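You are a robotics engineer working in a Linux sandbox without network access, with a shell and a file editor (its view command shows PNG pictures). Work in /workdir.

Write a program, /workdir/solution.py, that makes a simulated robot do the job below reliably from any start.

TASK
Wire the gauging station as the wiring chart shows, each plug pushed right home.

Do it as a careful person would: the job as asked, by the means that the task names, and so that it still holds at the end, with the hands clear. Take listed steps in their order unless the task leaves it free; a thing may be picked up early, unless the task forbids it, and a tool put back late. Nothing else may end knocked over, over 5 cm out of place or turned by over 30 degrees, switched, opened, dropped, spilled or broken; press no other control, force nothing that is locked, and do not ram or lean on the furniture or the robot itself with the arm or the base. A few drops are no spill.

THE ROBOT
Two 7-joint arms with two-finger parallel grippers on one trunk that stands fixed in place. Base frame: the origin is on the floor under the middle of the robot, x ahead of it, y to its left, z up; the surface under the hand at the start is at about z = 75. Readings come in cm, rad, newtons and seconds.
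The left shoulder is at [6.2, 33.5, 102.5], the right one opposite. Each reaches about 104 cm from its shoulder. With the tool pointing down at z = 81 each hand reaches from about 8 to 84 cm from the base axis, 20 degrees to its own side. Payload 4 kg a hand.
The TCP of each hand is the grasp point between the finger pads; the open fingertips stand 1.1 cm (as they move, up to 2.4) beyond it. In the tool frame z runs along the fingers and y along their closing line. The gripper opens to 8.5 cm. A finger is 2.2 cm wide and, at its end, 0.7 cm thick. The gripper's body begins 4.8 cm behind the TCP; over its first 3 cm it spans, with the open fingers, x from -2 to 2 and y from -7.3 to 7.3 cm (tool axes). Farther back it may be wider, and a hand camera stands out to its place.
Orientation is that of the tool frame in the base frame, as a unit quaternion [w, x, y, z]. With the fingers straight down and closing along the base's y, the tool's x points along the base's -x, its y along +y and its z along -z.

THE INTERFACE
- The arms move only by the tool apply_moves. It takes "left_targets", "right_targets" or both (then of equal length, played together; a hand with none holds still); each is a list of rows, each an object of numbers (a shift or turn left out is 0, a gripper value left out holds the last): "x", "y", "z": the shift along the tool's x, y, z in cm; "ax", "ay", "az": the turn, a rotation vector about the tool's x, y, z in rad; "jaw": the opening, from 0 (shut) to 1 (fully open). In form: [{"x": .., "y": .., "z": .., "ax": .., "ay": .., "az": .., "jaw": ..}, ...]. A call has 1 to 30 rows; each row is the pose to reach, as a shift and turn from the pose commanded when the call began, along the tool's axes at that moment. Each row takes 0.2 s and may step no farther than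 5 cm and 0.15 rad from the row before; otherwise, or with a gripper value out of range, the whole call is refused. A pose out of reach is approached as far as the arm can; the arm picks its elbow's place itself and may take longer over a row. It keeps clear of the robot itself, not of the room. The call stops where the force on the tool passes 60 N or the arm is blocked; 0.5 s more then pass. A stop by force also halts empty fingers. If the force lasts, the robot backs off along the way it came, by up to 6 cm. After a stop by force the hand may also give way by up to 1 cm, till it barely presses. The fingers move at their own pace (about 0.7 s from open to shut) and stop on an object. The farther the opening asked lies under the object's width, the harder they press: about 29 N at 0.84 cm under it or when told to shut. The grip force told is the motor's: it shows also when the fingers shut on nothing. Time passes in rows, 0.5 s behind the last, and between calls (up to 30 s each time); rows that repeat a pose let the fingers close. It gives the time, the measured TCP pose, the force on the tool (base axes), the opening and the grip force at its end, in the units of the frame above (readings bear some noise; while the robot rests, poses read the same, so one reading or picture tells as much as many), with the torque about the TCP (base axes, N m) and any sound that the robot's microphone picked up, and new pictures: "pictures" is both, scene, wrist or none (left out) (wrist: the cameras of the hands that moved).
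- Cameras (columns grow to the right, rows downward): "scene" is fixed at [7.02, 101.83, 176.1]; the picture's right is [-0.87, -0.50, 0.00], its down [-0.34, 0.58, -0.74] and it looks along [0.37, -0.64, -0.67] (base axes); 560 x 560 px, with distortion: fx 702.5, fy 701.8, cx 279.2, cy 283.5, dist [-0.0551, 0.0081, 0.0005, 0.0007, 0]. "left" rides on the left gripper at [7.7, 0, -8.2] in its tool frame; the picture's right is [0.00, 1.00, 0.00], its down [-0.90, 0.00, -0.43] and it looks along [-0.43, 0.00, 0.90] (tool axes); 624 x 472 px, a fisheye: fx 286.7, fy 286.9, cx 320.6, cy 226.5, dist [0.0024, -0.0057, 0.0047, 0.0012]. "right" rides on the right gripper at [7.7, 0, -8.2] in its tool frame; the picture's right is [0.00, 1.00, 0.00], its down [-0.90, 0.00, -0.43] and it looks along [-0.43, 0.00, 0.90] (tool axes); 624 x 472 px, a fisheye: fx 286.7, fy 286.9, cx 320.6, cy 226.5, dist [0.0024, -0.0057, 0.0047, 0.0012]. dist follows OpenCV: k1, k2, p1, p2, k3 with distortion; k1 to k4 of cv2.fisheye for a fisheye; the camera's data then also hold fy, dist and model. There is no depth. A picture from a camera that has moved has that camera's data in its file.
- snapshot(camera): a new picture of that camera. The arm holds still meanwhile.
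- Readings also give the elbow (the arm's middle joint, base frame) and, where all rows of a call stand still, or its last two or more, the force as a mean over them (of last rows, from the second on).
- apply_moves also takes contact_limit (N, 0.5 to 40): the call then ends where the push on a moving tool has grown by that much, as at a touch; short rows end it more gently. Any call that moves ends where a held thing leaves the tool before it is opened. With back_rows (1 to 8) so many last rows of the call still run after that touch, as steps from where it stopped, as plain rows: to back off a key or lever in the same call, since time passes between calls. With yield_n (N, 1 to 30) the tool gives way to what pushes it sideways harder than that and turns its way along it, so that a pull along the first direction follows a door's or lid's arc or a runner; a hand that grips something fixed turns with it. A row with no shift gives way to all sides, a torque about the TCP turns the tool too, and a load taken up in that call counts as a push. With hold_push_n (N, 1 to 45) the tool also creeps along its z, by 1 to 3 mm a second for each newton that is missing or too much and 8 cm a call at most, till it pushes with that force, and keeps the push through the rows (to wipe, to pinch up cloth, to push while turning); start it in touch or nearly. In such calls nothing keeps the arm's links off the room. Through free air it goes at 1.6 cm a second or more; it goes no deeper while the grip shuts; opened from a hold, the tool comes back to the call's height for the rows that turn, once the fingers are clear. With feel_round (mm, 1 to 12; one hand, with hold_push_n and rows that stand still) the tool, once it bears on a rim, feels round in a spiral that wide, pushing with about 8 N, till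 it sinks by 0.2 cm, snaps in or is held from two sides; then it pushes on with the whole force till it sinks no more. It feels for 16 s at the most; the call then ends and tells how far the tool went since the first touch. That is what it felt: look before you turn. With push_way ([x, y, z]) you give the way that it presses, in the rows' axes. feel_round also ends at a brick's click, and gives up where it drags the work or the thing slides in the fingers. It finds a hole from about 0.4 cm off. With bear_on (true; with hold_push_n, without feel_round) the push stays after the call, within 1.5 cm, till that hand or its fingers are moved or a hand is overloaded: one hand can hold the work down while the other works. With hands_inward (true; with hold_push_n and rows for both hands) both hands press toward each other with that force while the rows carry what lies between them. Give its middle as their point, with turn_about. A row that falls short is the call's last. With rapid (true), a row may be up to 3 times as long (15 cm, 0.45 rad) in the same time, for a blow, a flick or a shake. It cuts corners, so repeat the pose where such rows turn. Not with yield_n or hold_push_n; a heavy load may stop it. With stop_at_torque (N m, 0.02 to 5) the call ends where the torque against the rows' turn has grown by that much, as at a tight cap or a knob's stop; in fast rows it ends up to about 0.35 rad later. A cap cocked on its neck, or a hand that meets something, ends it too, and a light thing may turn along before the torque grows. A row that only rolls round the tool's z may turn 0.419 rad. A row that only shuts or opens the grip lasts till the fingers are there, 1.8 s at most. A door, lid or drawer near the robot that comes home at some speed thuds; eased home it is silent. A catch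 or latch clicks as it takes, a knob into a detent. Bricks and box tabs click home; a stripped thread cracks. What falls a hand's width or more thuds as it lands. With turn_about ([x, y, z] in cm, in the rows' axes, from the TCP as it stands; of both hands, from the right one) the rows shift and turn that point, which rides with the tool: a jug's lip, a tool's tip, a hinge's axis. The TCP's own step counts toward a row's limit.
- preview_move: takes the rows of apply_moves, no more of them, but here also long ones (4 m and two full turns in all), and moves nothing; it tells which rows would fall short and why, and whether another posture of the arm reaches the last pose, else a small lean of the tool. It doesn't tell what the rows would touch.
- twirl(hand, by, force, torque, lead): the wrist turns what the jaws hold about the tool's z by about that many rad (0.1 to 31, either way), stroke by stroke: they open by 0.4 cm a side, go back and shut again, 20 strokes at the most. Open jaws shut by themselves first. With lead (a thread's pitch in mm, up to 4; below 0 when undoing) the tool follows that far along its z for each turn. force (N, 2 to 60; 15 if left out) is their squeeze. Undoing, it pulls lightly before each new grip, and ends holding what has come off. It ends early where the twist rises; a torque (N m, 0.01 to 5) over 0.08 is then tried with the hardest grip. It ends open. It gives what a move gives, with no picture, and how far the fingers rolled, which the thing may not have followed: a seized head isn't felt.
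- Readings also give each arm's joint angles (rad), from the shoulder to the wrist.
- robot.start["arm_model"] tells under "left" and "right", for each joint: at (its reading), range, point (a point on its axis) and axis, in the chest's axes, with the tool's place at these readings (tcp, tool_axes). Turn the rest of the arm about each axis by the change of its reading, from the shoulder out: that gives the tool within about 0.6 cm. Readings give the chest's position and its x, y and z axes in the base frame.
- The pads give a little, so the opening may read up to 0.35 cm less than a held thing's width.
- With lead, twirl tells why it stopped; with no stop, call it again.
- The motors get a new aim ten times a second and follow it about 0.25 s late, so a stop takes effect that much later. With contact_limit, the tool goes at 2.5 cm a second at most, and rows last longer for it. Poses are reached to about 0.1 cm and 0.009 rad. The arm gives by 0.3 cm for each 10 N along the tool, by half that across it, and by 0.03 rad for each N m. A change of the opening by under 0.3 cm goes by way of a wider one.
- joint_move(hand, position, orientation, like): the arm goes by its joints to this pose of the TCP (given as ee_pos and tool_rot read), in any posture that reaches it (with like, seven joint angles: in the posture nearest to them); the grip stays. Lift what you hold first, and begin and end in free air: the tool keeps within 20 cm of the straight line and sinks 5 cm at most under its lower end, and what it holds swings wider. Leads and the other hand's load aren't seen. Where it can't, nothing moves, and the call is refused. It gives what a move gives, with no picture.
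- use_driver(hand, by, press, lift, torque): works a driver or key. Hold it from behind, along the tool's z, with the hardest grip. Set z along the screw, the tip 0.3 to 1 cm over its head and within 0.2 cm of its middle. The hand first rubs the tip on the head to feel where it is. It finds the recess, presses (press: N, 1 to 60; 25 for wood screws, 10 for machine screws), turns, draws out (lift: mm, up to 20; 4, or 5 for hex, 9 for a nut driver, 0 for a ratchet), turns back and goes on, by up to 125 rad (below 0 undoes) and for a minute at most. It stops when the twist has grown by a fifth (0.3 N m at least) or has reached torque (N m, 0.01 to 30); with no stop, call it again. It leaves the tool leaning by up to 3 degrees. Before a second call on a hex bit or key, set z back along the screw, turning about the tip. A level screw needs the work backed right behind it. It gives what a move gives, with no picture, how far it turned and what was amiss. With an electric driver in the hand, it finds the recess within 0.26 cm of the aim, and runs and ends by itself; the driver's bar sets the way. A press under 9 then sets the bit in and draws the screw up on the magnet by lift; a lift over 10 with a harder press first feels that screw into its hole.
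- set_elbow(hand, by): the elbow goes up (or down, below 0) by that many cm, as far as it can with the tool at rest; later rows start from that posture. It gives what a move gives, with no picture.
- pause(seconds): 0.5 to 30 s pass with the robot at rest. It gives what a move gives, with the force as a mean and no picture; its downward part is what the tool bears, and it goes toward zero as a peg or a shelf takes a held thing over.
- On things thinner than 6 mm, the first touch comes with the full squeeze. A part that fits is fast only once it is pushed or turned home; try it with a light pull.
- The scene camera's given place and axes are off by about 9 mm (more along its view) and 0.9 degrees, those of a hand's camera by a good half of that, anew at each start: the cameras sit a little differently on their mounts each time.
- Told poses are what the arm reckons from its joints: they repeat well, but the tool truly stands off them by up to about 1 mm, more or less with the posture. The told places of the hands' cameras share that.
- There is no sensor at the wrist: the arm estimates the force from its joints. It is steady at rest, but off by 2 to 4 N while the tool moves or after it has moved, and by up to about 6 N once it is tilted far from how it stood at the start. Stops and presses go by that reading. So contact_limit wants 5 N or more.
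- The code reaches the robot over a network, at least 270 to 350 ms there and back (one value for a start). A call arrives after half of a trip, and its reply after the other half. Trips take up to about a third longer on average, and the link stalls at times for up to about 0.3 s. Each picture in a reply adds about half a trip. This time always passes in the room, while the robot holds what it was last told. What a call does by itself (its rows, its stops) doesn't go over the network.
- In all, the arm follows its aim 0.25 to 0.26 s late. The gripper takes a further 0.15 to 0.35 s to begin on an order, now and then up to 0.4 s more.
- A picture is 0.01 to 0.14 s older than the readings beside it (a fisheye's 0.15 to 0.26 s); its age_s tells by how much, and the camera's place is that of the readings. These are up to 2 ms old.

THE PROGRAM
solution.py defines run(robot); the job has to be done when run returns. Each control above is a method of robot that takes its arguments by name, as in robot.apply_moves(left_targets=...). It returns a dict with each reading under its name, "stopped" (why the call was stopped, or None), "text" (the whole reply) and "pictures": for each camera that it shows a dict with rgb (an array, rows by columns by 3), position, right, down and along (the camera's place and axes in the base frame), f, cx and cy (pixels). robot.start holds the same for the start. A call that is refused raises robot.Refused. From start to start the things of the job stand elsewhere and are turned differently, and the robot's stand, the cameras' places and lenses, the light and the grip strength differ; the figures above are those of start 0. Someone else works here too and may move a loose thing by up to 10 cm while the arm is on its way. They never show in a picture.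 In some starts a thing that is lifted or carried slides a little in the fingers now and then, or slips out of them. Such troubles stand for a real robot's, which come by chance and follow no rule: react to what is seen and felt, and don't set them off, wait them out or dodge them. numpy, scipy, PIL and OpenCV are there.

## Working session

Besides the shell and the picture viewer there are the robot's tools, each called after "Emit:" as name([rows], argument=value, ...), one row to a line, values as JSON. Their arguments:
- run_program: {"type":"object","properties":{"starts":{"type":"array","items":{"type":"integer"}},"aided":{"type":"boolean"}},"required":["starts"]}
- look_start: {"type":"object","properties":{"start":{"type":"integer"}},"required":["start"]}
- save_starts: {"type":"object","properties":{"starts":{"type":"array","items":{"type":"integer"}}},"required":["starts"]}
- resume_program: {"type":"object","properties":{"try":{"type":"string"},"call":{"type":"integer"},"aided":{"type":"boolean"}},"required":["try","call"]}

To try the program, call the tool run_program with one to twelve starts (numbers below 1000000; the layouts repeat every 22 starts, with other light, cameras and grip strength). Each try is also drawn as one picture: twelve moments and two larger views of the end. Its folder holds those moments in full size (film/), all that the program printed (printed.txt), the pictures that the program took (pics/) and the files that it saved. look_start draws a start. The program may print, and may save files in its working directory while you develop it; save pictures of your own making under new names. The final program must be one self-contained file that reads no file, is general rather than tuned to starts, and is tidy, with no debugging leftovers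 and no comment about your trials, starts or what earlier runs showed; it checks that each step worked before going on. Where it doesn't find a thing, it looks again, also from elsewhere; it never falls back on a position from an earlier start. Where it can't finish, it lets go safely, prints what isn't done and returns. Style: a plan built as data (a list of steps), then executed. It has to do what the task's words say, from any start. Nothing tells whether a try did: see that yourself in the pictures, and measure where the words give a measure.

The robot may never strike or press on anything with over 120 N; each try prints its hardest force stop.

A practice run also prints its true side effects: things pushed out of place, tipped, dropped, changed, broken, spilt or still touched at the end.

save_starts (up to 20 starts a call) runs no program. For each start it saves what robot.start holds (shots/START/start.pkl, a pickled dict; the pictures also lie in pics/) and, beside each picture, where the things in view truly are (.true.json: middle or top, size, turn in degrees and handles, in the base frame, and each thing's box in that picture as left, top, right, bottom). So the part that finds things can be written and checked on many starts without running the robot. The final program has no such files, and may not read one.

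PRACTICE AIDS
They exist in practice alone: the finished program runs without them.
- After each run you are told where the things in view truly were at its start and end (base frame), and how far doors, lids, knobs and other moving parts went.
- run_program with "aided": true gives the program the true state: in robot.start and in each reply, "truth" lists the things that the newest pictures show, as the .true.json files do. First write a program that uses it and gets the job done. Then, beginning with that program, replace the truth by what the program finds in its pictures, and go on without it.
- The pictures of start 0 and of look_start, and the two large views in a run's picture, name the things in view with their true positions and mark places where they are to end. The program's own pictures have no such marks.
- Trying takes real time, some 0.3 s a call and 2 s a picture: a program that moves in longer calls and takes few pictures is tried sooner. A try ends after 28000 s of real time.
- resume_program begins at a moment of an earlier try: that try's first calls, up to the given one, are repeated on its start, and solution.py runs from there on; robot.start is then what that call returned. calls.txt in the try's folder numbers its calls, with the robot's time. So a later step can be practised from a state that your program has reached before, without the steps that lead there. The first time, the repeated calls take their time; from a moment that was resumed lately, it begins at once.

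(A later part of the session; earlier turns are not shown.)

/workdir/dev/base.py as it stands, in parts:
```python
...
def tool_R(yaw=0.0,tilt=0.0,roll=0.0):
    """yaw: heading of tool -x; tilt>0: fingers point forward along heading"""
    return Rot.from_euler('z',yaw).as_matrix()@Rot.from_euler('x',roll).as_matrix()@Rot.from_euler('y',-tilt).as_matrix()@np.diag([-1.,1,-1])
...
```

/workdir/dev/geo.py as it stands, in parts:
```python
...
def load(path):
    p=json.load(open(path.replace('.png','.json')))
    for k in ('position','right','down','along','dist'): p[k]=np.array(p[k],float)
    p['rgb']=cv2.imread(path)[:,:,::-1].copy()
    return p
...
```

View /workdir/tmp/a.png

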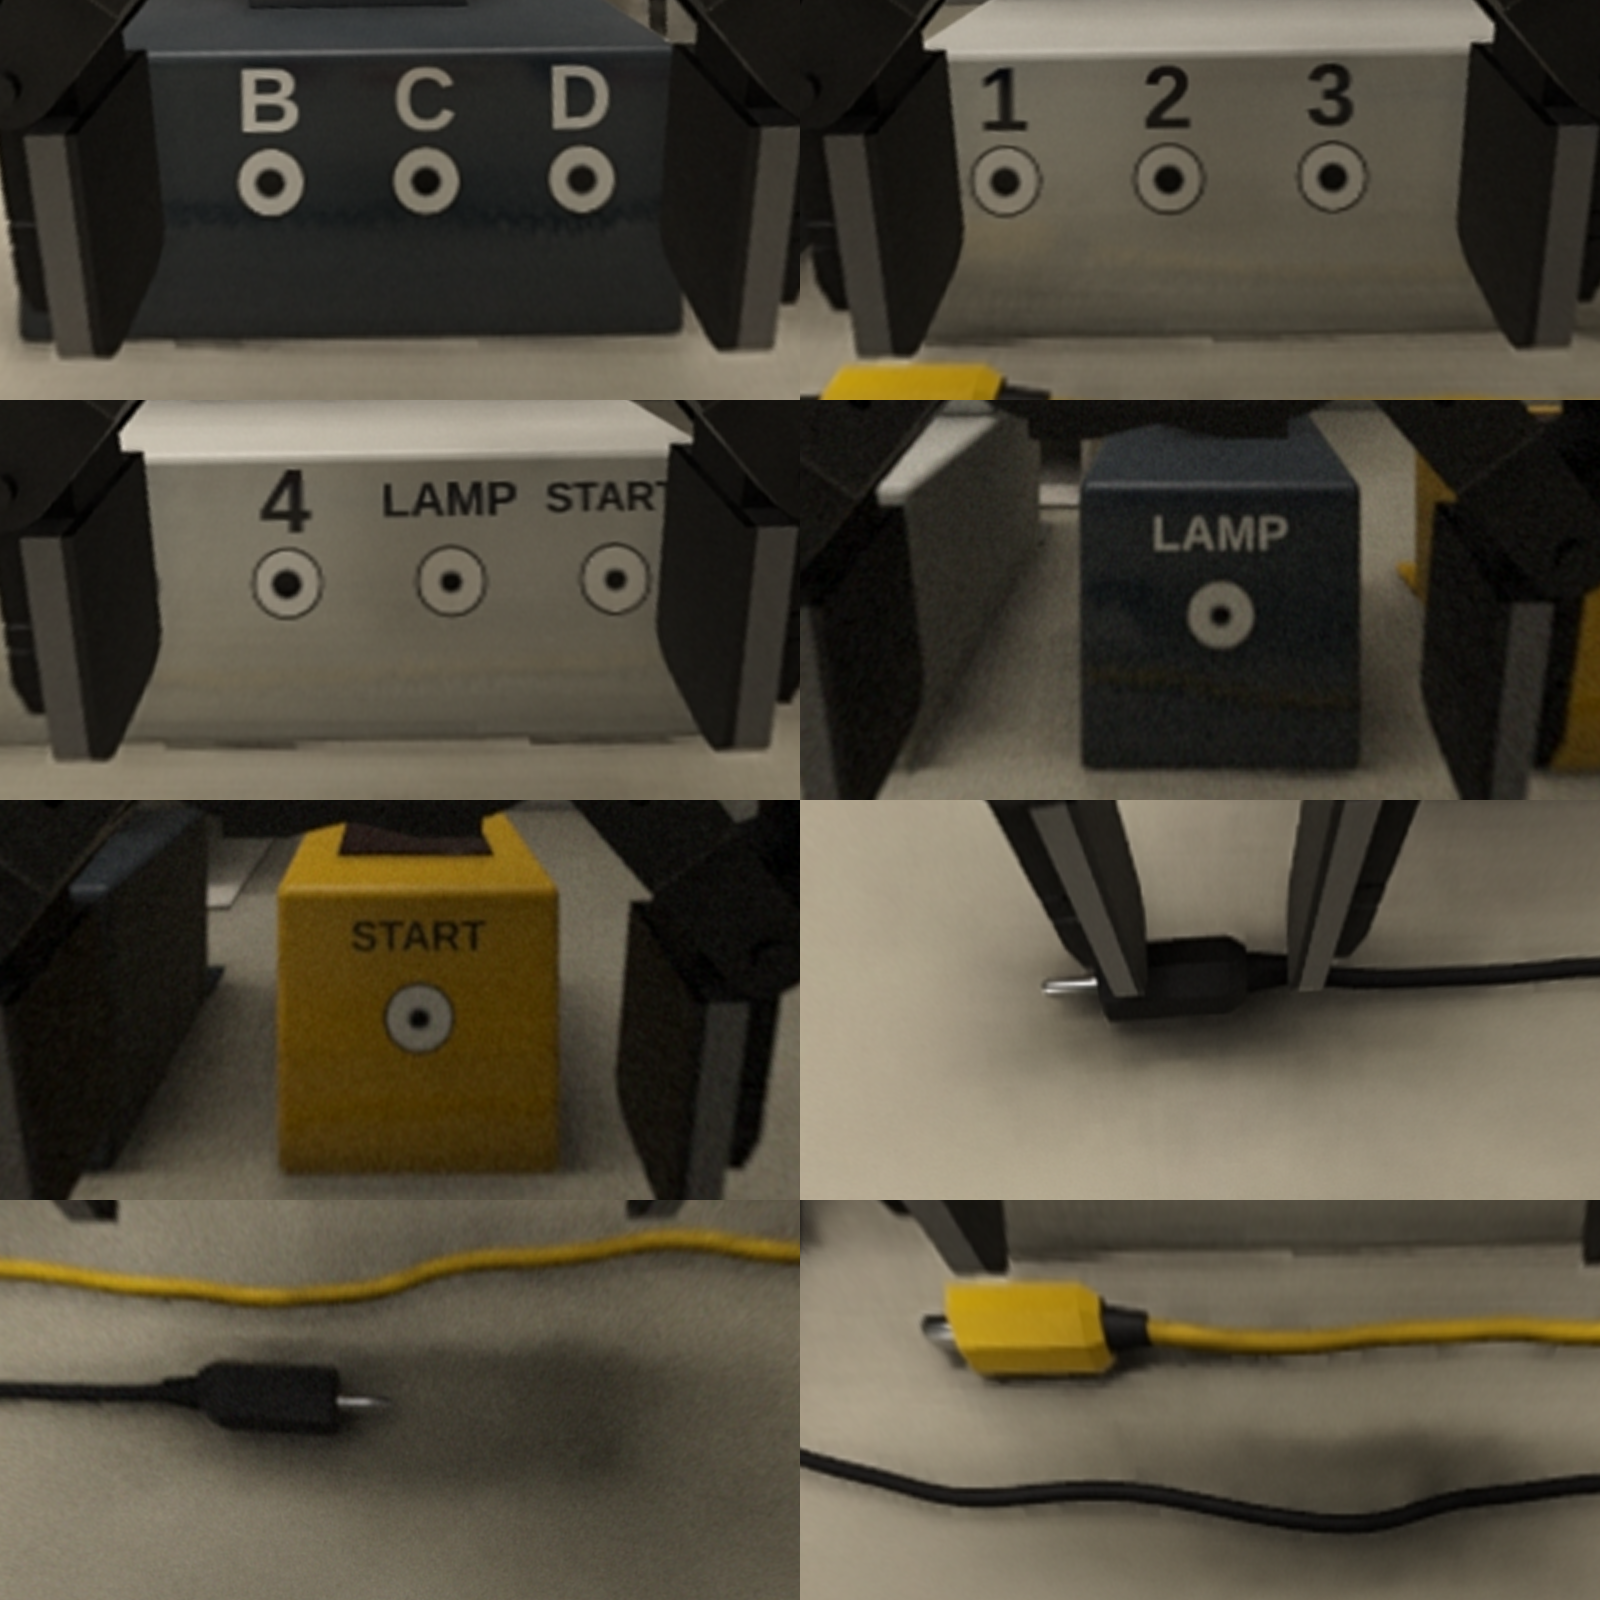

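```bash
cd /workdir; cat > dev/kin.py <<'EOF'
def rotm(v): return cv2.Rodrigues(np.asarray(v,float))[0]
def rotv(R): return Rot.from_matrix(R).as_rotvec()
def unit(v): return np.asarray(v,float)/np.linalg.norm(v)
class Chain:
    def __init__(s,start,hand):
        m=start['arm_model'][hand]; C=np.array(start['chest axes']).T; o=np.array(start['chest position'])
        s.at=np.array(m['at']); s.lim=np.array(m['range'])
        s.pt=np.array(m['point'])@C.T+o; s.ax=np.array(m['axis'])@C.T; s.ax/=np.linalg.norm(s.ax,axis=1)[:,None]
        s.tcp=C@m['tcp']+o; s.R=Rot.from_matrix(C@np.array(m['tool_axes']).T).as_matrix(); s.side=1 if hand=='left' else -1
    def fk(s,q):
        R=np.eye(3);t=np.zeros(3);P=[];A=[]
        for i in range(7):
            P.append(R@s.pt[i]+t);A.append(R@s.ax[i])
            E=rotm(s.ax[i]*(q[i]-s.at[i])); t=t+R@(s.pt[i]-E@s.pt[i]); R=R@E
        return R@s.tcp+t,R@s.R,np.array(P),np.array(A)
    def swivel(s,P):
        n=unit(P[5]-P[1]); out=unit(np.cross([0,0,1],n)); up=np.cross(n,out); e=P[3]-P[1]
        return np.arctan2(s.side*e@out,e@up)
    def ik(s,p,R,q,sw):
        q=np.array(q,float)
        for it in range(60):
            t,Q,P,A=s.fk(q); w=s.swivel(P)
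            e=np.r_[(p-t)/30,rotv(R@Q.T),sw-w]
            if np.abs(e).max()<1e-3: return q
            J=np.zeros((7,7)); J[:3]=np.cross(A,t-P).T/30; J[3:6]=A.T
            for i in range(4):
                P2=P.copy(); P2[i+1:]+=1e-4*np.cross(A[i],P[i+1:]-P[i]); J[6,i]=(s.swivel(P2)-w)/1e-4
            d=np.linalg.solve(J.T@J+1e-4*np.eye(7),J.T@e); q+=d*min(1,0.4/np.abs(d).max())
        return None
EOF
cat dev/base.py dev/kin.py > tmp/t.py; cat >> tmp/t.py <<'EOF'
np.set_printoptions(precision=2,suppress=True,linewidth=150)
st=pickle.load(open('shots/0/start.pkl','rb'))
for h in ('left','right'):
    c=Chain(st,h); q=st[h+'_joint angles']; t,R,P,A=c.fk(q); print(t,R,c.swivel(P)); print(np.linalg.norm(np.diff(np.vstack([P,t]),axis=0),axis=1))
    for p,yaw in [((45,25,105),0),((70,40,81),0),((70,20,81),0),((70,0,81),0),((70,-10,81),0),((50,45,78),1.57),((50,0,78),-1.57),((30,30,78),1.57),((66,0,78),1.57),((66,0,78),-1.57)]:
        p=np.array(p,float)*[1,c.side,1]
        r=c.ik(p,tool_R(yaw*c.side,0.2),q,0.5); print(h,p,yaw,r, None if r is None else c.fk(r)[2][3])
EOF
python3 tmp/t.py
```

```text
[ 50.28  37.47 109.32] [[-1.  0.  0.]
 [ 0.  1. -0.]
 [-0. -0. -1.]] -0.3881364597523813
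[12.85 21.05 21.05 20.85 10.6  16.75 14.2 ]
left [ 45.  25. 105.] 0 [-0.83  0.37 -1.42  1.75  0.51  1.2  -3.85] [ 15.09  44.51 141.94]
left [70. 40. 81.] 0 [-0.41  0.97 -0.59  1.28  0.62  0.86 -3.43] [ 37.36  47.42 126.57]
left [70. 20. 81.] 0 [-0.06  0.99 -0.59  1.23  0.69  0.91 -3.79] [ 40.83  35.66 125.96]
left [70.  0. 81.] 0 [ 0.34  1.14 -0.53  0.83  0.65  1.12 -3.94] [ 42.06  20.81 120.43]
left [ 70. -10.  81.] 0 [ 0.58  1.34 -0.45  0.3   0.57  1.38 -3.87] [ 40.47  11.01 112.41]
left [50. 45. 78.] 1.57 [-0.57  0.83 -0.68  1.84  0.98  0.86 -5.4 ] [ 31.57  50.25 131.12]
left [50.  0. 78.] -1.57 [ 0.18  0.92 -0.63  1.58  0.5   0.7  -2.53] [ 38.69  27.59 128.43]
left [30. 30. 78.] 1.57 [-0.23  0.68 -0.81  2.45  1.2   0.71 -6.33] [ 31.22  39.59 135.53]
left [66.  0. 78.] 1.57 [ 0.5   1.34 -0.47  0.41  0.61  1.56 -5.41] [ 42.2   13.98 112.43]
left [66.  0. 78.] -1.57 [ 0.23  1.15 -0.53  0.91  0.34  1.07 -2.17] [ 43.47  24.85 119.83]
[ 37.17  -5.75 115.3 ] [[-1. -0.  0.]
 [-0.  1. -0.]
 [-0. -0. -1.]] -0.0004480434353822869
[12.85 21.05 21.04 20.86 10.59 16.75 14.2 ]
right [ 45. -25. 105.] 0 [-0.83  0.37 -1.42  1.75  0.51  1.2   2.44] [ 15.08 -44.5  141.94]
right [ 70. -40.  81.] 0 [-0.41  0.97 -0.59  1.28  0.62  0.86  2.85] [ 37.36 -47.41 126.57]
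right [ 70. -20.  81.] 0 [-0.06  0.99 -0.59  1.23  0.69  0.91  2.49] [ 40.83 -35.65 125.96]
right [70. -0. 81.] 0 [ 0.34  1.14 -0.53  0.83  0.65  1.12  2.34] [ 42.07 -20.78 120.41]
right [70. 10. 81.] 0 [ 0.58  1.34 -0.45  0.31  0.57  1.38  2.41] [ 40.49 -11.02 112.46]
right [ 50. -45.  78.] 1.57 [-0.57  0.83 -0.68  1.84  0.98  0.86  0.88] [ 31.56 -50.25 131.12]
right [50. -0. 78.] -1.57 [ 0.18  0.92 -0.63  1.58  0.51  0.7   3.76] [ 38.7  -27.56 128.41]
right [ 30. -30.  78.] 1.57 [-0.23  0.68 -0.81  2.45  1.2   0.71 -0.05] [ 31.22 -39.59 135.53]
right [66. -0. 78.] 1.57 [ 0.5   1.34 -0.47  0.42  0.61  1.56  0.88] [ 42.21 -14.   112.48]
right [66. -0. 78.] -1.57 [ 0.23  1.15 -0.53  0.91  0.34  1.07  4.12] [ 43.47 -24.84 119.83]
```

```bash
cd /workdir; cat > dev/base.py <<'EOF'
import numpy as np, cv2, pickle
from scipy.spatial.transform import Rotation as Rot
np.set_printoptions(precision=2,suppress=True,linewidth=170)
def quat_to_R(q): return Rot.from_quat([q[1],q[2],q[3],q[0]]).as_matrix()
def R_to_quat(R):
    q=Rot.from_matrix(R).as_quat(); return [float(q[3]),float(q[0]),float(q[1]),float(q[2])]
def tool_R(yaw=0.0,tilt=0.0,roll=0.0):
    return Rot.from_euler('z',yaw).as_matrix()@Rot.from_euler('x',roll).as_matrix()@Rot.from_euler('y',-tilt).as_matrix()@np.diag([-1.,1,-1])
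LOG=[]
class Arm:
    def __init__(s,robot,hand):
        s.r=robot;s.h=hand;s.upd(robot.start); s.p=s.mp.copy(); s.R=s.mR.copy(); s.c=Chain(robot.start,hand)
    def upd(s,d):
        s.d=d; s.mp=np.array(d[s.h+'_ee_pos']); s.mR=quat_to_R(d[s.h+'_tool_rot'])
        s.F=np.array(d[s.h+'_wrist_force']); s.w=d[s.h+'_gripper_width']; s.q=np.array(d[s.h+'_joint angles'])
    def show(s,n=''):
        ex=[l for l in s.d['text'].split('\n') if not l.startswith(('left_','right_','chest','t:'))]
        print(n,s.h,'t',s.d['t'],'cmd',s.p,'meas',s.mp,'rerr',rotv(s.mR@s.R.T)*57.3,'F',s.F,'w',s.w,'q',s.q,'sw %.2f'%s.c.swivel(s.c.fk(s.q)[2]),ex)
    def go(s,p=None,R=None,jaw=None,step=4.0,astep=0.13,hold=0,pictures=None,**kw):
        p=s.p if p is None else np.array(p,float); R=s.R if R is None else R
        while True:
            dp=s.R.T@(p-s.p); dr=Rot.from_matrix(s.R.T@R).as_rotvec()
            n=max(1,int(np.ceil(max(np.linalg.norm(dp)/step,np.linalg.norm(dr)/astep))))
            m=min(n,30-hold); rows=[]
            for i in range(1,m+1):
                f=i/n; r=dict(zip(('x','y','z','ax','ay','az'),map(float,np.r_[dp*f,dr*f])))
                if jaw is not None: r['jaw']=float(jaw)
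                rows.append(r)
            if m==n: rows+= [rows[-1]]*hold
            a={s.h+'_targets':rows}
            d=s.r.apply_moves(**a,**kw); s.upd(d)
            s.p=s.p+s.R@dp*(m/n); s.R=s.R@Rot.from_rotvec(dr*m/n).as_matrix()
            if d['stopped'] or 'hold_push_n' in kw:
                s.show('STOP '+str(d['stopped'])); s.p=s.mp.copy(); s.R=s.mR.copy(); return d
            s.show('go')
            if np.linalg.norm(s.p-s.mp)>1.5 or np.linalg.norm(rotv(s.R.T@s.mR))>0.08: raise RuntimeError('short')
            if m==n: return d
    def joints(s,q):
        p,R,_,_=s.c.fk(q)
        d=s.r.joint_move(hand=s.h,position=[float(x) for x in p],orientation=R_to_quat(R),like=[float(x) for x in q]); s.upd(d); s.p,s.R=p,R; s.show('joints'+str(np.array(q)))
    def jgo(s,p,R,sw=0.5):
        q=s.c.ik(np.array(p,float),R,s.q,sw)
        d=s.r.joint_move(hand=s.h,position=[float(x) for x in p],orientation=R_to_quat(R),like=[float(x) for x in q]); s.upd(d); s.p,s.R=np.array(p,float),R; s.show('jgo'+str(q))
    def flip(s):
        base=[-0.6,0.2,-1.0,1.5]
        q7=np.clip(s.q[6],-2.8,2.8)
        s.joints(base+[0.4,0.9,q7]); s.joints(base+[0.4,0.3,q7]); s.joints(base+[0.4-np.pi,-0.3,0]); s.joints(base+[0.4-np.pi,-1.3,-0.5*s.c.side])
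    def snap(s,name=''):
        p=s.r.snapshot(camera=s.h)['pictures'][s.h]; p['tp']=s.mp.copy(); p['tR']=s.mR.copy(); p['hand']=s.h; p['name']=name; p['w']=s.w; LOG.append(p); return p
EOF
cat dev/base.py dev/kin.py > tmp/t.py; cat >> tmp/t.py <<'EOF'
st=pickle.load(open('shots/0/start.pkl','rb'))
c=Chain(st,'left');base=[-0.6,0.2,-1.0,1.5]
for q in [[0.4,0.9,-2.8],[0.4,0.3,-2.8],[0.4-np.pi,-0.3,0],[0.4-np.pi,-1.3,-0.5]]:
    t,R,P,A=c.fk(base+q); print(t,R[:,2],R[:,0],P[3],P[5],c.swivel(P))
EOF
python3 tmp/t.py
cat dev/base.py dev/kin.py > solution.py; cat >> solution.py <<'EOF'
def run(robot):
    L=Arm(robot,'left'); R=Arm(robot,'right')
    try:
        R.go([40,-30,112])
        L.flip(); R.flip()
        T=0.2
        L.jgo([54.2,39.4,90],tool_R(np.pi/2,T)); L.go(jaw=0.4); L.snap('hover90')
        Rg=tool_R(np.pi/2,T); ax=np.array([54.2,39.4,75.7])
        L.go(ax-Rg[:,2]*1.8+[0,0,3]); L.snap('hover3')
        L.go([54.2,33,82],jaw=0.16,hold=3)
        L.go([50.5,39,80]); L.go([50.5,39,76],contact_limit=6,step=0.3); L.snap('touch')
        L.go(L.p+[0,0,3],jaw=0.4)
        L.go(ax-Rg[:,2]*1.8+[0,0,3])
    finally:
        pickle.dump(LOG,open('log.pkl','wb'))
EOF
```

```text
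[ 59.78  23.41 118.43] [ 0.62 -0.06 -0.79] [-0.52  0.72 -0.46] [ 12.    38.13 143.82] [ 40.73  25.38 142.74] 0.246490807521596
[ 68.47  16.01 132.72] [ 0.9  -0.3  -0.32] [-0.08  0.61 -0.79] [ 12.    38.13 143.82] [ 40.73  25.38 142.74] 0.246490807521596
[ 68.5   16.07 132.76] [ 0.9  -0.3  -0.32] [-0.22  0.33 -0.92] [ 12.    38.13 143.82] [ 40.74  25.42 142.76] 0.24636697086023274
[ 50.03  28.97 113.45] [ 0.3   0.11 -0.95] [-0.95 -0.05 -0.31] [ 12.    38.13 143.82] [ 40.74  25.42 142.76] 0.24636697086023274
```

Emit:
run_program(starts=[0])

```text
start 0: the program ran to its end; ended at 66 s after 20 calls; force stops 0; side effects: none; picture: runs/005_start0/film.png
truly, at the start (base frame, cm): green lead middle [44.4, 24.0, 75.2]; green plug middle [50.5, 50.8, 75.7], turned -52.0 degrees; green plug middle [38.3, -2.8, 75.7], turned -79.0 degrees; white lead middle [46.1, 0.3, 75.2]; white plug middle [47.1, 28.0, 75.7], turned -111.0 degrees; white plug middle [45.3, -27.3, 75.7], turned -44.0 degrees; red lead middle [53.5, 12.1, 75.3]; red plug middle [54.2, 39.4, 75.7], turned -4.0 degrees; red plug middle [53.1, -15.2, 75.7], turned -150.0 degrees; blue lead middle [55.3, -2.8, 75.3]; blue plug middle [54.3, 24.3, 75.8], turned -157.0 degrees; blue plug middle [55.6, -30.1, 75.7], turned -48.0 degrees; black lead middle [65.7, 18.0, 75.2]; black plug middle [66.3, 45.7, 75.7], turned -63.0 degrees; black plug middle [65.1, -9.7, 75.7], turned -101.0 degrees; yellow lead middle [69.0, -7.4, 75.2]
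truly, at the end (base frame, cm): green lead middle [44.4, 24.0, 75.2]; green plug middle [50.5, 50.8, 75.7], turned -52.0 degrees; green plug middle [38.3, -2.8, 75.7], turned -79.0 degrees; white lead middle [46.1, 0.3, 75.2]; white plug middle [47.1, 28.0, 75.7], turned -111.0 degrees; white plug middle [45.3, -27.3, 75.7], turned -44.0 degrees; red lead middle [53.5, 12.1, 75.3]; red plug middle [54.2, 39.4, 75.7], turned -4.0 degrees; red plug middle [53.1, -15.2, 75.7], turned -150.0 degrees; blue lead middle [55.3, -2.8, 75.3]; blue plug middle [54.3, 24.3, 75.8], turned -157.0 degrees; blue plug middle [55.6, -30.1, 75.7], turned -48.0 degrees; black lead middle [65.7, 18.0, 75.2]; black plug middle [66.3, 45.7, 75.7], turned -63.0 degrees; black plug middle [65.1, -9.7, 75.7], turned -101.0 degrees; yellow lead middle [69.0, -7.4, 75.2]
rerr [0.13 0.09 0.12] F [-2.8 -0.6 -2.2] w 8.51 q [-0.61  0.2  -1.01  1.5  -2.74 -0.3   0.  ] sw 0.25 []
joints[-0.6   0.2  -1.    1.5  -2.74 -1.3   0.5 ] right t 45.6 cmd [ 50.01 -28.95 113.43] meas [ 50.   -28.98 113.48] rerr [-0.19 -0.06 -0.25] F [-1.6  1.2 -1.2] w 8.51 q [-0.58  0.2  -0.98  1.5  -2.74 -1.3   0.5 ] sw 0.24 []
jgo[-0.47  0.69 -0.77  1.6  -2.41 -1.16 -2.1 ] left t 51.3 cmd [54.2 39.4 90. ] meas [54.19 39.46 89.99] rerr [-0.09  0.02 -0.24] F [ 0.  -1.7  0.3] w 8.51 q [-0.45  0.68 -0.73  1.6  -2.44 -1.15 -2.08] sw 0.47 []
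go left t 53.3 cmd [54.2 39.4 90. ] meas [54.19 39.46 90.02] rerr [-0.01 -0.06 -0.25] F [ 0.9 -0.4  0.1] w 3.4 q [-0.45  0.68 -0.73  1.6  -2.44 -1.15 -2.08] sw 0.47 ["left joints allow a turn about the tool's z of: [5.585, -1.396]"]
go left t 55.5 cmd [54.2  39.04 80.46] meas [54.2  39.02 80.43] rerr [-0.09  0.02 -0.24] F [-0.5 -0.7  0.3] w 3.4 q [-0.38  0.81 -0.62  1.7  -2.32 -0.94 -2.22] sw 0.45 ["left joints allow a turn about the tool's z of: [5.585, -1.396]"]
go left t 58.0 cmd [54.2 33.  82. ] meas [54.18 33.   82.03] rerr [-0.01 -0.06 -0.25] F [ 0.9  0.9 -0.5] w 1.41 q [-0.27  0.8  -0.66  1.67 -2.35 -1.01 -2.31] sw 0.48 ["left joints allow a turn about the tool's z of: [5.76, -1.222]"]
go left t 59.4 cmd [50.5 39.  80. ] meas [50.48 39.   80.01] rerr [-0.18 -0.06 -0.25] F [ 0.9 -0.6 -0.6] w 1.41 q [-0.4   0.76 -0.62  1.83 -2.29 -0.86 -2.29] sw 0.43 ["left joints allow a turn about the tool's z of: [5.585, -1.396]"]
STOP stopped in row 10 (left hand): the force on the tool changed by as much as was asked; the commanded pose now lies on the row's line, as far along as the tool got left t 62.4 cmd [50.5 39.  76. ] meas [50.48 38.99 77.63] rerr [-0.01 -0.06 -0.25] F [0.  0.  1.3] w 1.41 q [-0.38  0.81 -0.58  1.85 -2.25 -0.82 -2.33] sw 0.42 ["left joints allow a turn about the tool's z of: [5.585, -1.396]", "stopped in row 10 (left hand): the force on the tool changed by as much as was asked; the commanded pose now lies on the row's line, as far along as the tool got"]
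go left t 64.7 cmd [50.48 38.99 80.63] meas [50.48 38.98 80.62] rerr [0. 0. 0.] F [ 0.2  0.3 -2.1] w 3.4 q [-0.4   0.75 -0.62  1.83 -2.31 -0.88 -2.27] sw 0.42 ["left joints allow a turn about the tool's z of: [5.585, -1.396]"]
go left t 65.8 cmd [54.2  39.04 80.46] meas [54.21 39.08 80.48] rerr [0.   0.16 0.02] F [-1.9 -1.2 -0.2] w 3.4 q [-0.38  0.81 -0.61  1.69 -2.33 -0.94 -2.21] sw 0.45 ["left joints allow a turn about the tool's z of: [5.585, -1.396]"]
```

```bash
cd /workdir; cat runs/005_start0/printed.txt | cut -c1-300 | head -12; cat runs/005_start0/calls.txt | tr '\n' ';'; cat > dev/mont.py <<'EOF'
import sys,pickle,cv2,numpy as np
l=pickle.load(open(sys.argv[1]+'/log.pkl','rb')); sel=sys.argv[2:]
if sel: l=[p for i,p in enumerate(l) if str(i) in sel or p['name'] in sel]
ims=[]
for p in l:
    im=np.ascontiguousarray(p['rgb'][::-1,::-1,::-1]); cv2.putText(im,p['name'],(5,465),0,0.6,(0,255,255),2); ims.append(im)
while len(ims)%3: ims.append(ims[0]*0)
cv2.imwrite('/workdir/tmp/a.png',np.vstack([np.hstack(ims[i:i+3]) for i in range(0,len(ims),3)]))
EOF
python3 dev/mont.py runs/005_start0
```

```text
go right t 2.6 cmd [ 40. -30. 112.] meas [ 39.98 -30.01 112.  ] rerr [0.11 0.   0.11] F [-2.7  3.2 -1.3] w 8.51 q [ 0.1   0.07  0.02  1.55 -0.    1.52  3.06] sw 0.00 ["right joints allow a turn about the tool's z of: [6.109, 0.0]"]
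joints[-0.6   0.2  -1.    1.5   0.4   0.9  -2.76] left t 8.2 cmd [ 59.78  23.41 118.43] meas [ 59.77  23.36 118.41] rerr [0.11 0.07 0.03] F [-0.5  1.  -2.1] w 8.51 q [-0.53  0.18 -0.9   1.5   0.36  0.9  -2.73] sw 0.21 []
joints[-0.6   0.2  -1.    1.5   0.4   0.3  -2.76] left t 11.0 cmd [ 68.47  16.01 132.72] meas [ 68.48  16.01 132.74] rerr [-0.27 -0.03 -0.21] F [-1.7  0.  -2.3] w 8.51 q [-0.55  0.18 -0.92  1.5   0.27  0.29 -2.65] sw 0.21 []
joints[-0.6   0.2  -1.    1.5  -2.74 -0.3   0.  ] left t 20.9 cmd [ 68.5   16.07 132.76] meas [ 68.53  16.04 132.74] rerr [-0.15 -0.1   0.03] F [-0.1  0.9 -0.5] w 8.51 q [-0.6   0.2  -1.    1.5  -2.74 -0.29 -0.  ] sw 0.25 []
joints[-0.6   0.2  -1.    1.5  -2.74 -1.3  -0.5 ] left t 24.9 cmd [ 50.03  28.97 113.45] meas [ 49.98  28.97 113.43] rerr [-0.18 -0.04 -0.25] F [-0.6  0.3 -0.1] w 8.51 q [-0.59  0.19 -0.97  1.5  -2.76 -1.29 -0.48] sw 0.23 []
joints[-0.6  0.2 -1.   1.5  0.4  0.9  2.8] right t 28.5 cmd [ 59.78 -23.38 118.44] meas [ 59.8  -23.36 118.42] rerr [-0.12  0.03  0.17] F [-2.3 -1.3 -2. ] w 8.51 q [-0.59  0.2  -0.99  1.5   0.39  0.9   2.81] sw 0.24 []
joints[-0.6  0.2 -1.   1.5  0.4  0.3  2.8] right t 31.4 cmd [ 68.47 -15.97 132.73] meas [ 68.43 -15.97 132.72] rerr [-0.19  0.1  -0.1 ] F [-3.6  0.1 -2.5] w 8.51 q [-0.6   0.2  -1.01  1.5   0.42  0.3   2.78] sw 0.25 []
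joints[-0.6   0.2  -1.    1.5  -2.74 -0.3   0.  ] right t 41.7 cmd [ 68.49 -16.05 132.73] meas [ 68.49 -16.04 132.71] rerr [0.13 0.09 0.12] F [-2.8 -0.6 -2.2] w 8.51 q [-0.61  0.2  -1.01  1.5  -2.74 -0.3   0.  ] sw 0.25 []
joints[-0.6   0.2  -1.    1.5  -2.74 -1.3   0.5 ] right t 45.6 cmd [ 50.01 -28.95 113.43] meas [ 50.   -28.98 113.48] rerr [-0.19 -0.06 -0.25] F [-1.6  1.2 -1.2] w 8.51 q [-0.58  0.2  -0.98  1.5  -2.74 -1.3   0.5 ] sw 0.24 []
jgo[-0.47  0.69 -0.77  1.6  -2.41 -1.16 -2.1 ] left t 51.3 cmd [54.2 39.4 90. ] meas [54.19 39.46 89.99] rerr [-0.09  0.02 -0.24] F [ 0.  -1.7  0.3] w 8.51 q [-0.45  0.68 -0.73  1.6  -2.44 -1.15 -2.08] sw 0.47 []
go left t 53.3 cmd [54.2 39.4 90. ] meas [54.19 39.46 90.02] rerr [-0.01 -0.06 -0.25] F [ 0.9 -0.4  0.1] w 3.4 q [-0.45  0.68 -0.73  1.6  -2.44 -1.15 -2.08] sw 0.47 ["left joints allow a turn about the tool's z of: [5.585, -1.396]"]
go left t 55.5 cmd [54.2  39.04 80.46] meas [54.2  39.02 80.43] rerr [-0.09  0.02 -0.24] F [-0.5 -0.7  0.3] w 3.4 q [-0.38  0.81 -0.62  1.7  -2.32 -0.94 -2.22] sw 0.45 ["left joints allow a turn about the tool's z of: [5.585, -1.396]"]
1 2.6 s apply_moves;2 8.2 s joint_move;3 11.0 s joint_move;4 20.9 s joint_move;5 24.9 s joint_move;6 28.5 s joint_move;7 31.4 s joint_move;8 41.7 s joint_move;9 45.6 s joint_move;10 51.3 s joint_move;11 53.3 s apply_moves;12 53.7 s snapshot;13 55.5 s apply_moves;14 55.9 s snapshot;15 58.0 s apply_moves;16 59.4 s apply_moves;17 62.4 s apply_moves;18 62.9 s snapshot;19 64.7 s apply_moves;20 65.8 s apply_moves;
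```

View /workdir/tmp/a.png

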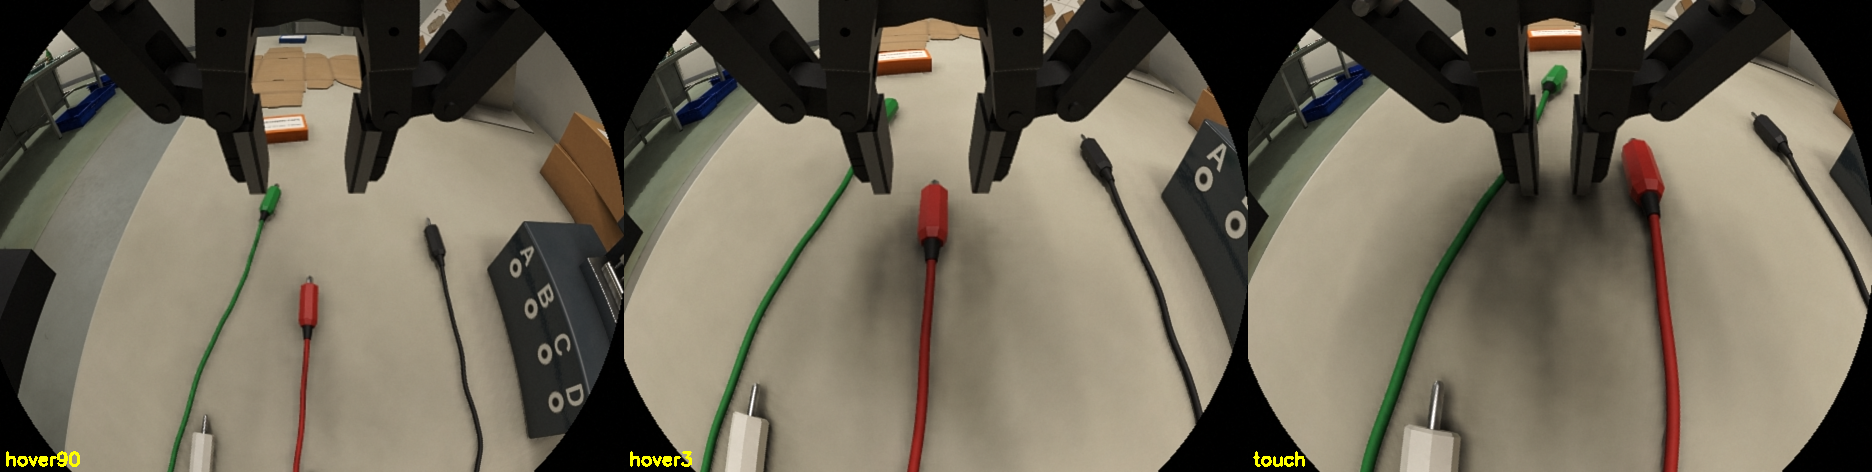

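View /workdir/runs/005_start0/film.png

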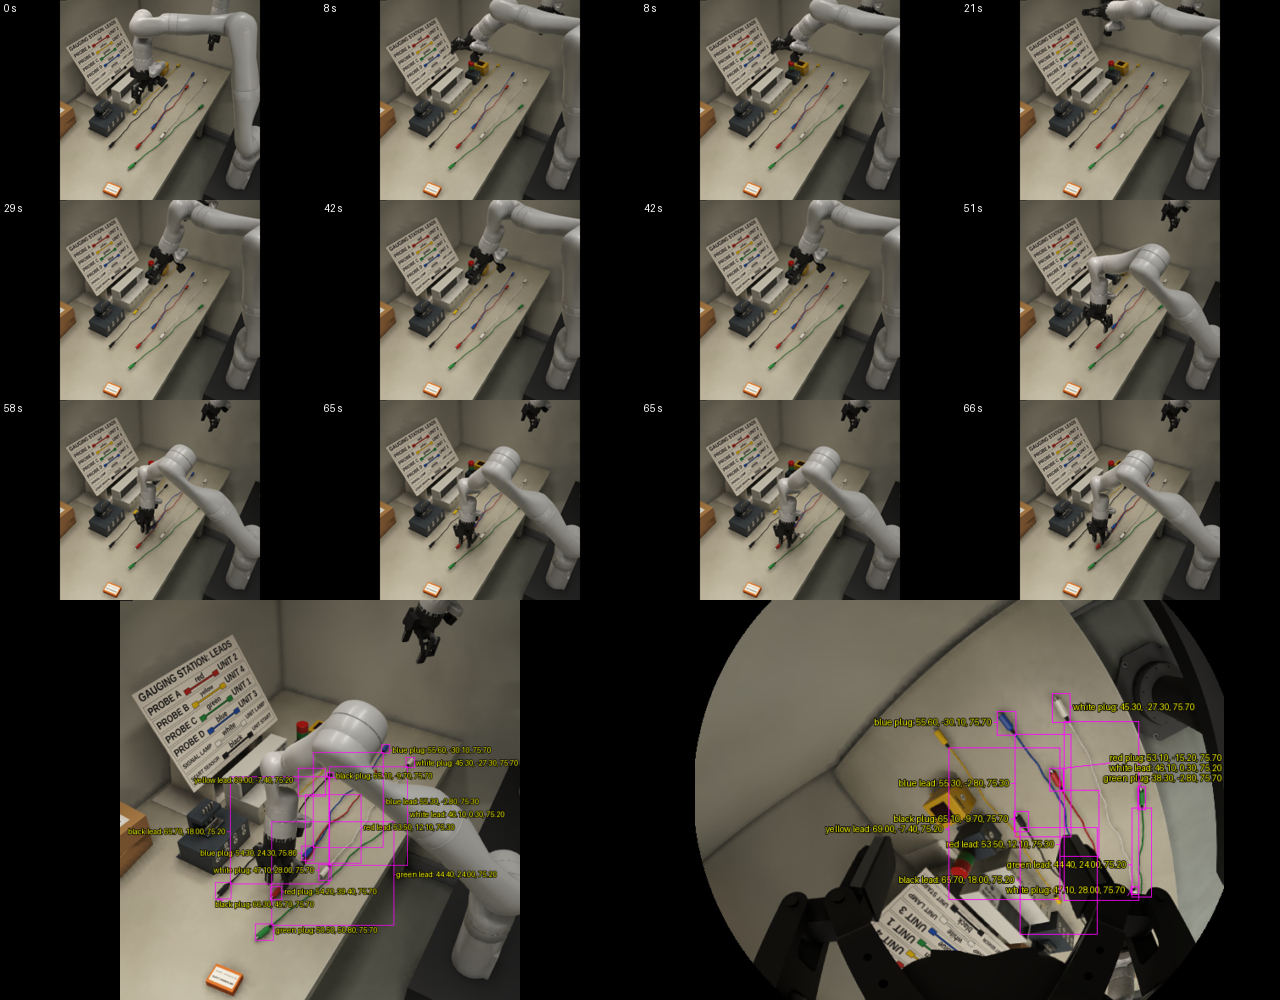

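```bash
cd /workdir; cat >> dev/base.py <<'EOF'
def look_R(cam,target,up=(0,0,1)):
    """tool pose that puts the hand camera at cam looking at target"""
    a=np.array(target,float)-cam; a/=np.linalg.norm(a); dn=np.array(up,float)-a*(a@np.array(up,float)); dn/=np.linalg.norm(dn); r=np.cross(dn,a)
    C=np.array([[0,1,0],[-0.9037,0,-0.4282],[-0.4282,0,0.9037]])
    R=np.array([r,dn,a]).T@C
    return np.array(cam,float)-R@[7.7,0,-8.2],R
EOF
cat dev/base.py dev/kin.py > solution.py; cat >> solution.py <<'EOF'
def run(robot):
    L=Arm(robot,'left'); R=Arm(robot,'right')
    try:
        T=0.2
        Rg=tool_R(np.pi/2,T); ax=np.array([54.2,39.4,75.7])
        g=np.array([54.2,39.4-0.4,77.75])
        L.go(g,Rg,step=1.5); L.snap('down')
        L.go(jaw=0.0); print(L.d['left_grasp_force']); L.snap('closed')
        L.go(L.p+[0,0,7]); L.snap('lifted')
        L.go([55,15,86],tool_R(0,T)); L.snap('shown')
        print(robot.start.keys())
        Rr=tool_R(np.pi/2,0.0)
        R.go([50,-15,100]); R.go([55,-12,92],tool_R(np.pi/2,0.5)); R.go([55.4,5,85],tool_R(np.pi/2,0.9)); R.snap('side')
        R.go([55.4,-10,88],tool_R(np.pi/2,0.9))
        L.go([66,39.9,86]); L.go([68,39.9,81.4]); L.snap('pre')
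        robot.snapshot(camera='scene')
    finally:
        pickle.dump(LOG,open('log.pkl','wb'))
EOF
```

```text
(no output)
```

Emit:
resume_program(try="runs/005_start0", call=20)

```text
start 0: the program ran to its end; ended at 90 s after 17 calls; force stops 0; side effects: red lead a is still touched; picture: runs/006_start0/film.png
truly, at the start (base frame, cm): green lead middle [44.4, 24.0, 75.2]; green plug middle [50.5, 50.8, 75.7], turned -52.0 degrees; green plug middle [38.3, -2.8, 75.7], turned -79.0 degrees; white lead middle [46.1, 0.3, 75.2]; white plug middle [47.1, 28.0, 75.7], turned -111.0 degrees; white plug middle [45.3, -27.3, 75.7], turned -44.0 degrees; red lead middle [53.5, 12.1, 75.3]; red plug middle [54.2, 39.4, 75.7], turned -4.0 degrees; red plug middle [53.1, -15.2, 75.7], turned -150.0 degrees; blue lead middle [55.3, -2.8, 75.3]; blue plug middle [54.3, 24.3, 75.8], turned -157.0 degrees; blue plug middle [55.6, -30.1, 75.7], turned -48.0 degrees; black lead middle [65.7, 18.0, 75.2]; black plug middle [66.3, 45.7, 75.7], turned -63.0 degrees; black plug middle [65.1, -9.7, 75.7], turned -101.0 degrees; yellow lead middle [69.0, -7.4, 75.2]
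truly, at the end (base frame, cm): green lead middle [44.4, 24.0, 75.2]; green plug middle [50.5, 50.8, 75.7], turned -52.0 degrees; green plug middle [38.3, -2.8, 75.7], turned -79.0 degrees; white lead middle [46.1, 0.3, 75.2]; white plug middle [47.1, 28.0, 75.7], turned -111.0 degrees; white plug middle [45.3, -27.3, 75.7], turned -44.0 degrees; red lead middle [58.0, 19.2, 76.1]; red plug middle [68.3, 39.9, 79.3], turned -6.0 degrees; red plug middle [54.2, -7.6, 75.7], turned 166.0 degrees; blue lead middle [56.0, -2.5, 75.3]; blue plug middle [55.9, 24.9, 75.7], turned 35.0 degrees; blue plug middle [55.6, -30.0, 75.7], turned 159.0 degrees; black lead middle [65.7, 18.0, 75.2]; black plug middle [66.3, 45.7, 75.7], turned -63.0 degrees; black plug middle [65.1, -9.7, 75.7], turned -101.0 degrees; yellow lead middle [69.0, -7.4, 75.2]
as blocked (upper arm on something outside); the commanded pose is now the measured one right t 80.8 cmd [ 55. -12.  92.] meas [ 52.92 -12.95  95.43] rerr [-12.04  -4.55 -16.14] F [-0.8 -0.2 -0.6] w 8.51 q [-0.39  0.64 -1.07  1.7  -2.59 -0.85  0.5 ] sw 0.63 ["right joints allow a turn about the tool's z of: [3.84, -2.967]", 'the right upper arm leant on something, up to 26 N', 'stops so far: 1', 'stopped in row 6 (right hand): the arm was blocked (upper arm on something outside); the commanded pose is now the measured one']
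STOP stopped in row 3 (right hand): the arm was blocked (upper arm on something outside); the commanded pose is now the measured one right t 83.1 cmd [55.4  5.  85. ] meas [53.18 -7.97 93.6 ] rerr [-27.01  -1.96 -11.77] F [-3.8  0.7 -0.9] w 8.51 q [-0.34  0.71 -1.04  1.71 -2.68 -0.71  0.63] sw 0.66 ["right joints allow a turn about the tool's z of: [4.014, -2.967]", 'the right upper arm leant on something, up to 44 N', 'hardest press of base, trunk or arm so far: 42 N', 'stops so far: 2', 'stopped in row 3 (right hand): the arm was blocked (upper arm on something outside); the commanded pose is now the measured one']
STOP stopped in row 2 (right hand): the arm was blocked (upper arm on something outside); the commanded pose is now the measured one right t 85.0 cmd [ 55.4 -10.   88. ] meas [53.29 -8.04 93.16] rerr [-25.47  -2.12 -10.47] F [-2.3  0.  -2.4] w 8.51 q [-0.37  0.74 -1.06  1.72 -2.67 -0.7   0.67] sw 0.69 ["right joints allow a turn about the tool's z of: [4.014, -2.967]", 'the right upper arm leant on something, up to 36 N', 'hardest press of base, trunk or arm so far: 42 N', 'stops so far: 3', 'stopped in row 2 (right hand): the arm was blocked (upper arm on something outside); the commanded pose is now the measured one']
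go left t 87.4 cmd [66.  39.9 86. ] meas [65.92 39.93 86.02] rerr [-0.03 -0.25  0.34] F [ 0.1 -0.9  0.2] w 1.41 q [-0.65  1.   -1.08  1.41 -2.13 -1.08 -0.56] sw 0.88 ["left joints allow a turn about the tool's z of: [3.665, -2.967]", 'the right upper arm leant on something, up to 16 N', 'hardest press of base, trunk or arm so far: 42 N', 'stops so far: 3']
go left t 88.7 cmd [68.  39.9 81.4] meas [68.02 39.88 81.39] rerr [-0.03 -0.25  0.34] F [-0.6  0.3 -0.2] w 1.41 q [-0.6   1.09 -1.02  1.37 -2.08 -1.03 -0.57] sw 0.88 ["left joints allow a turn about the tool's z of: [3.665, -2.967]", 'the right upper arm leant on something, up to 9 N', 'hardest press of base, trunk or arm so far: 42 N', 'stops so far: 3']
```

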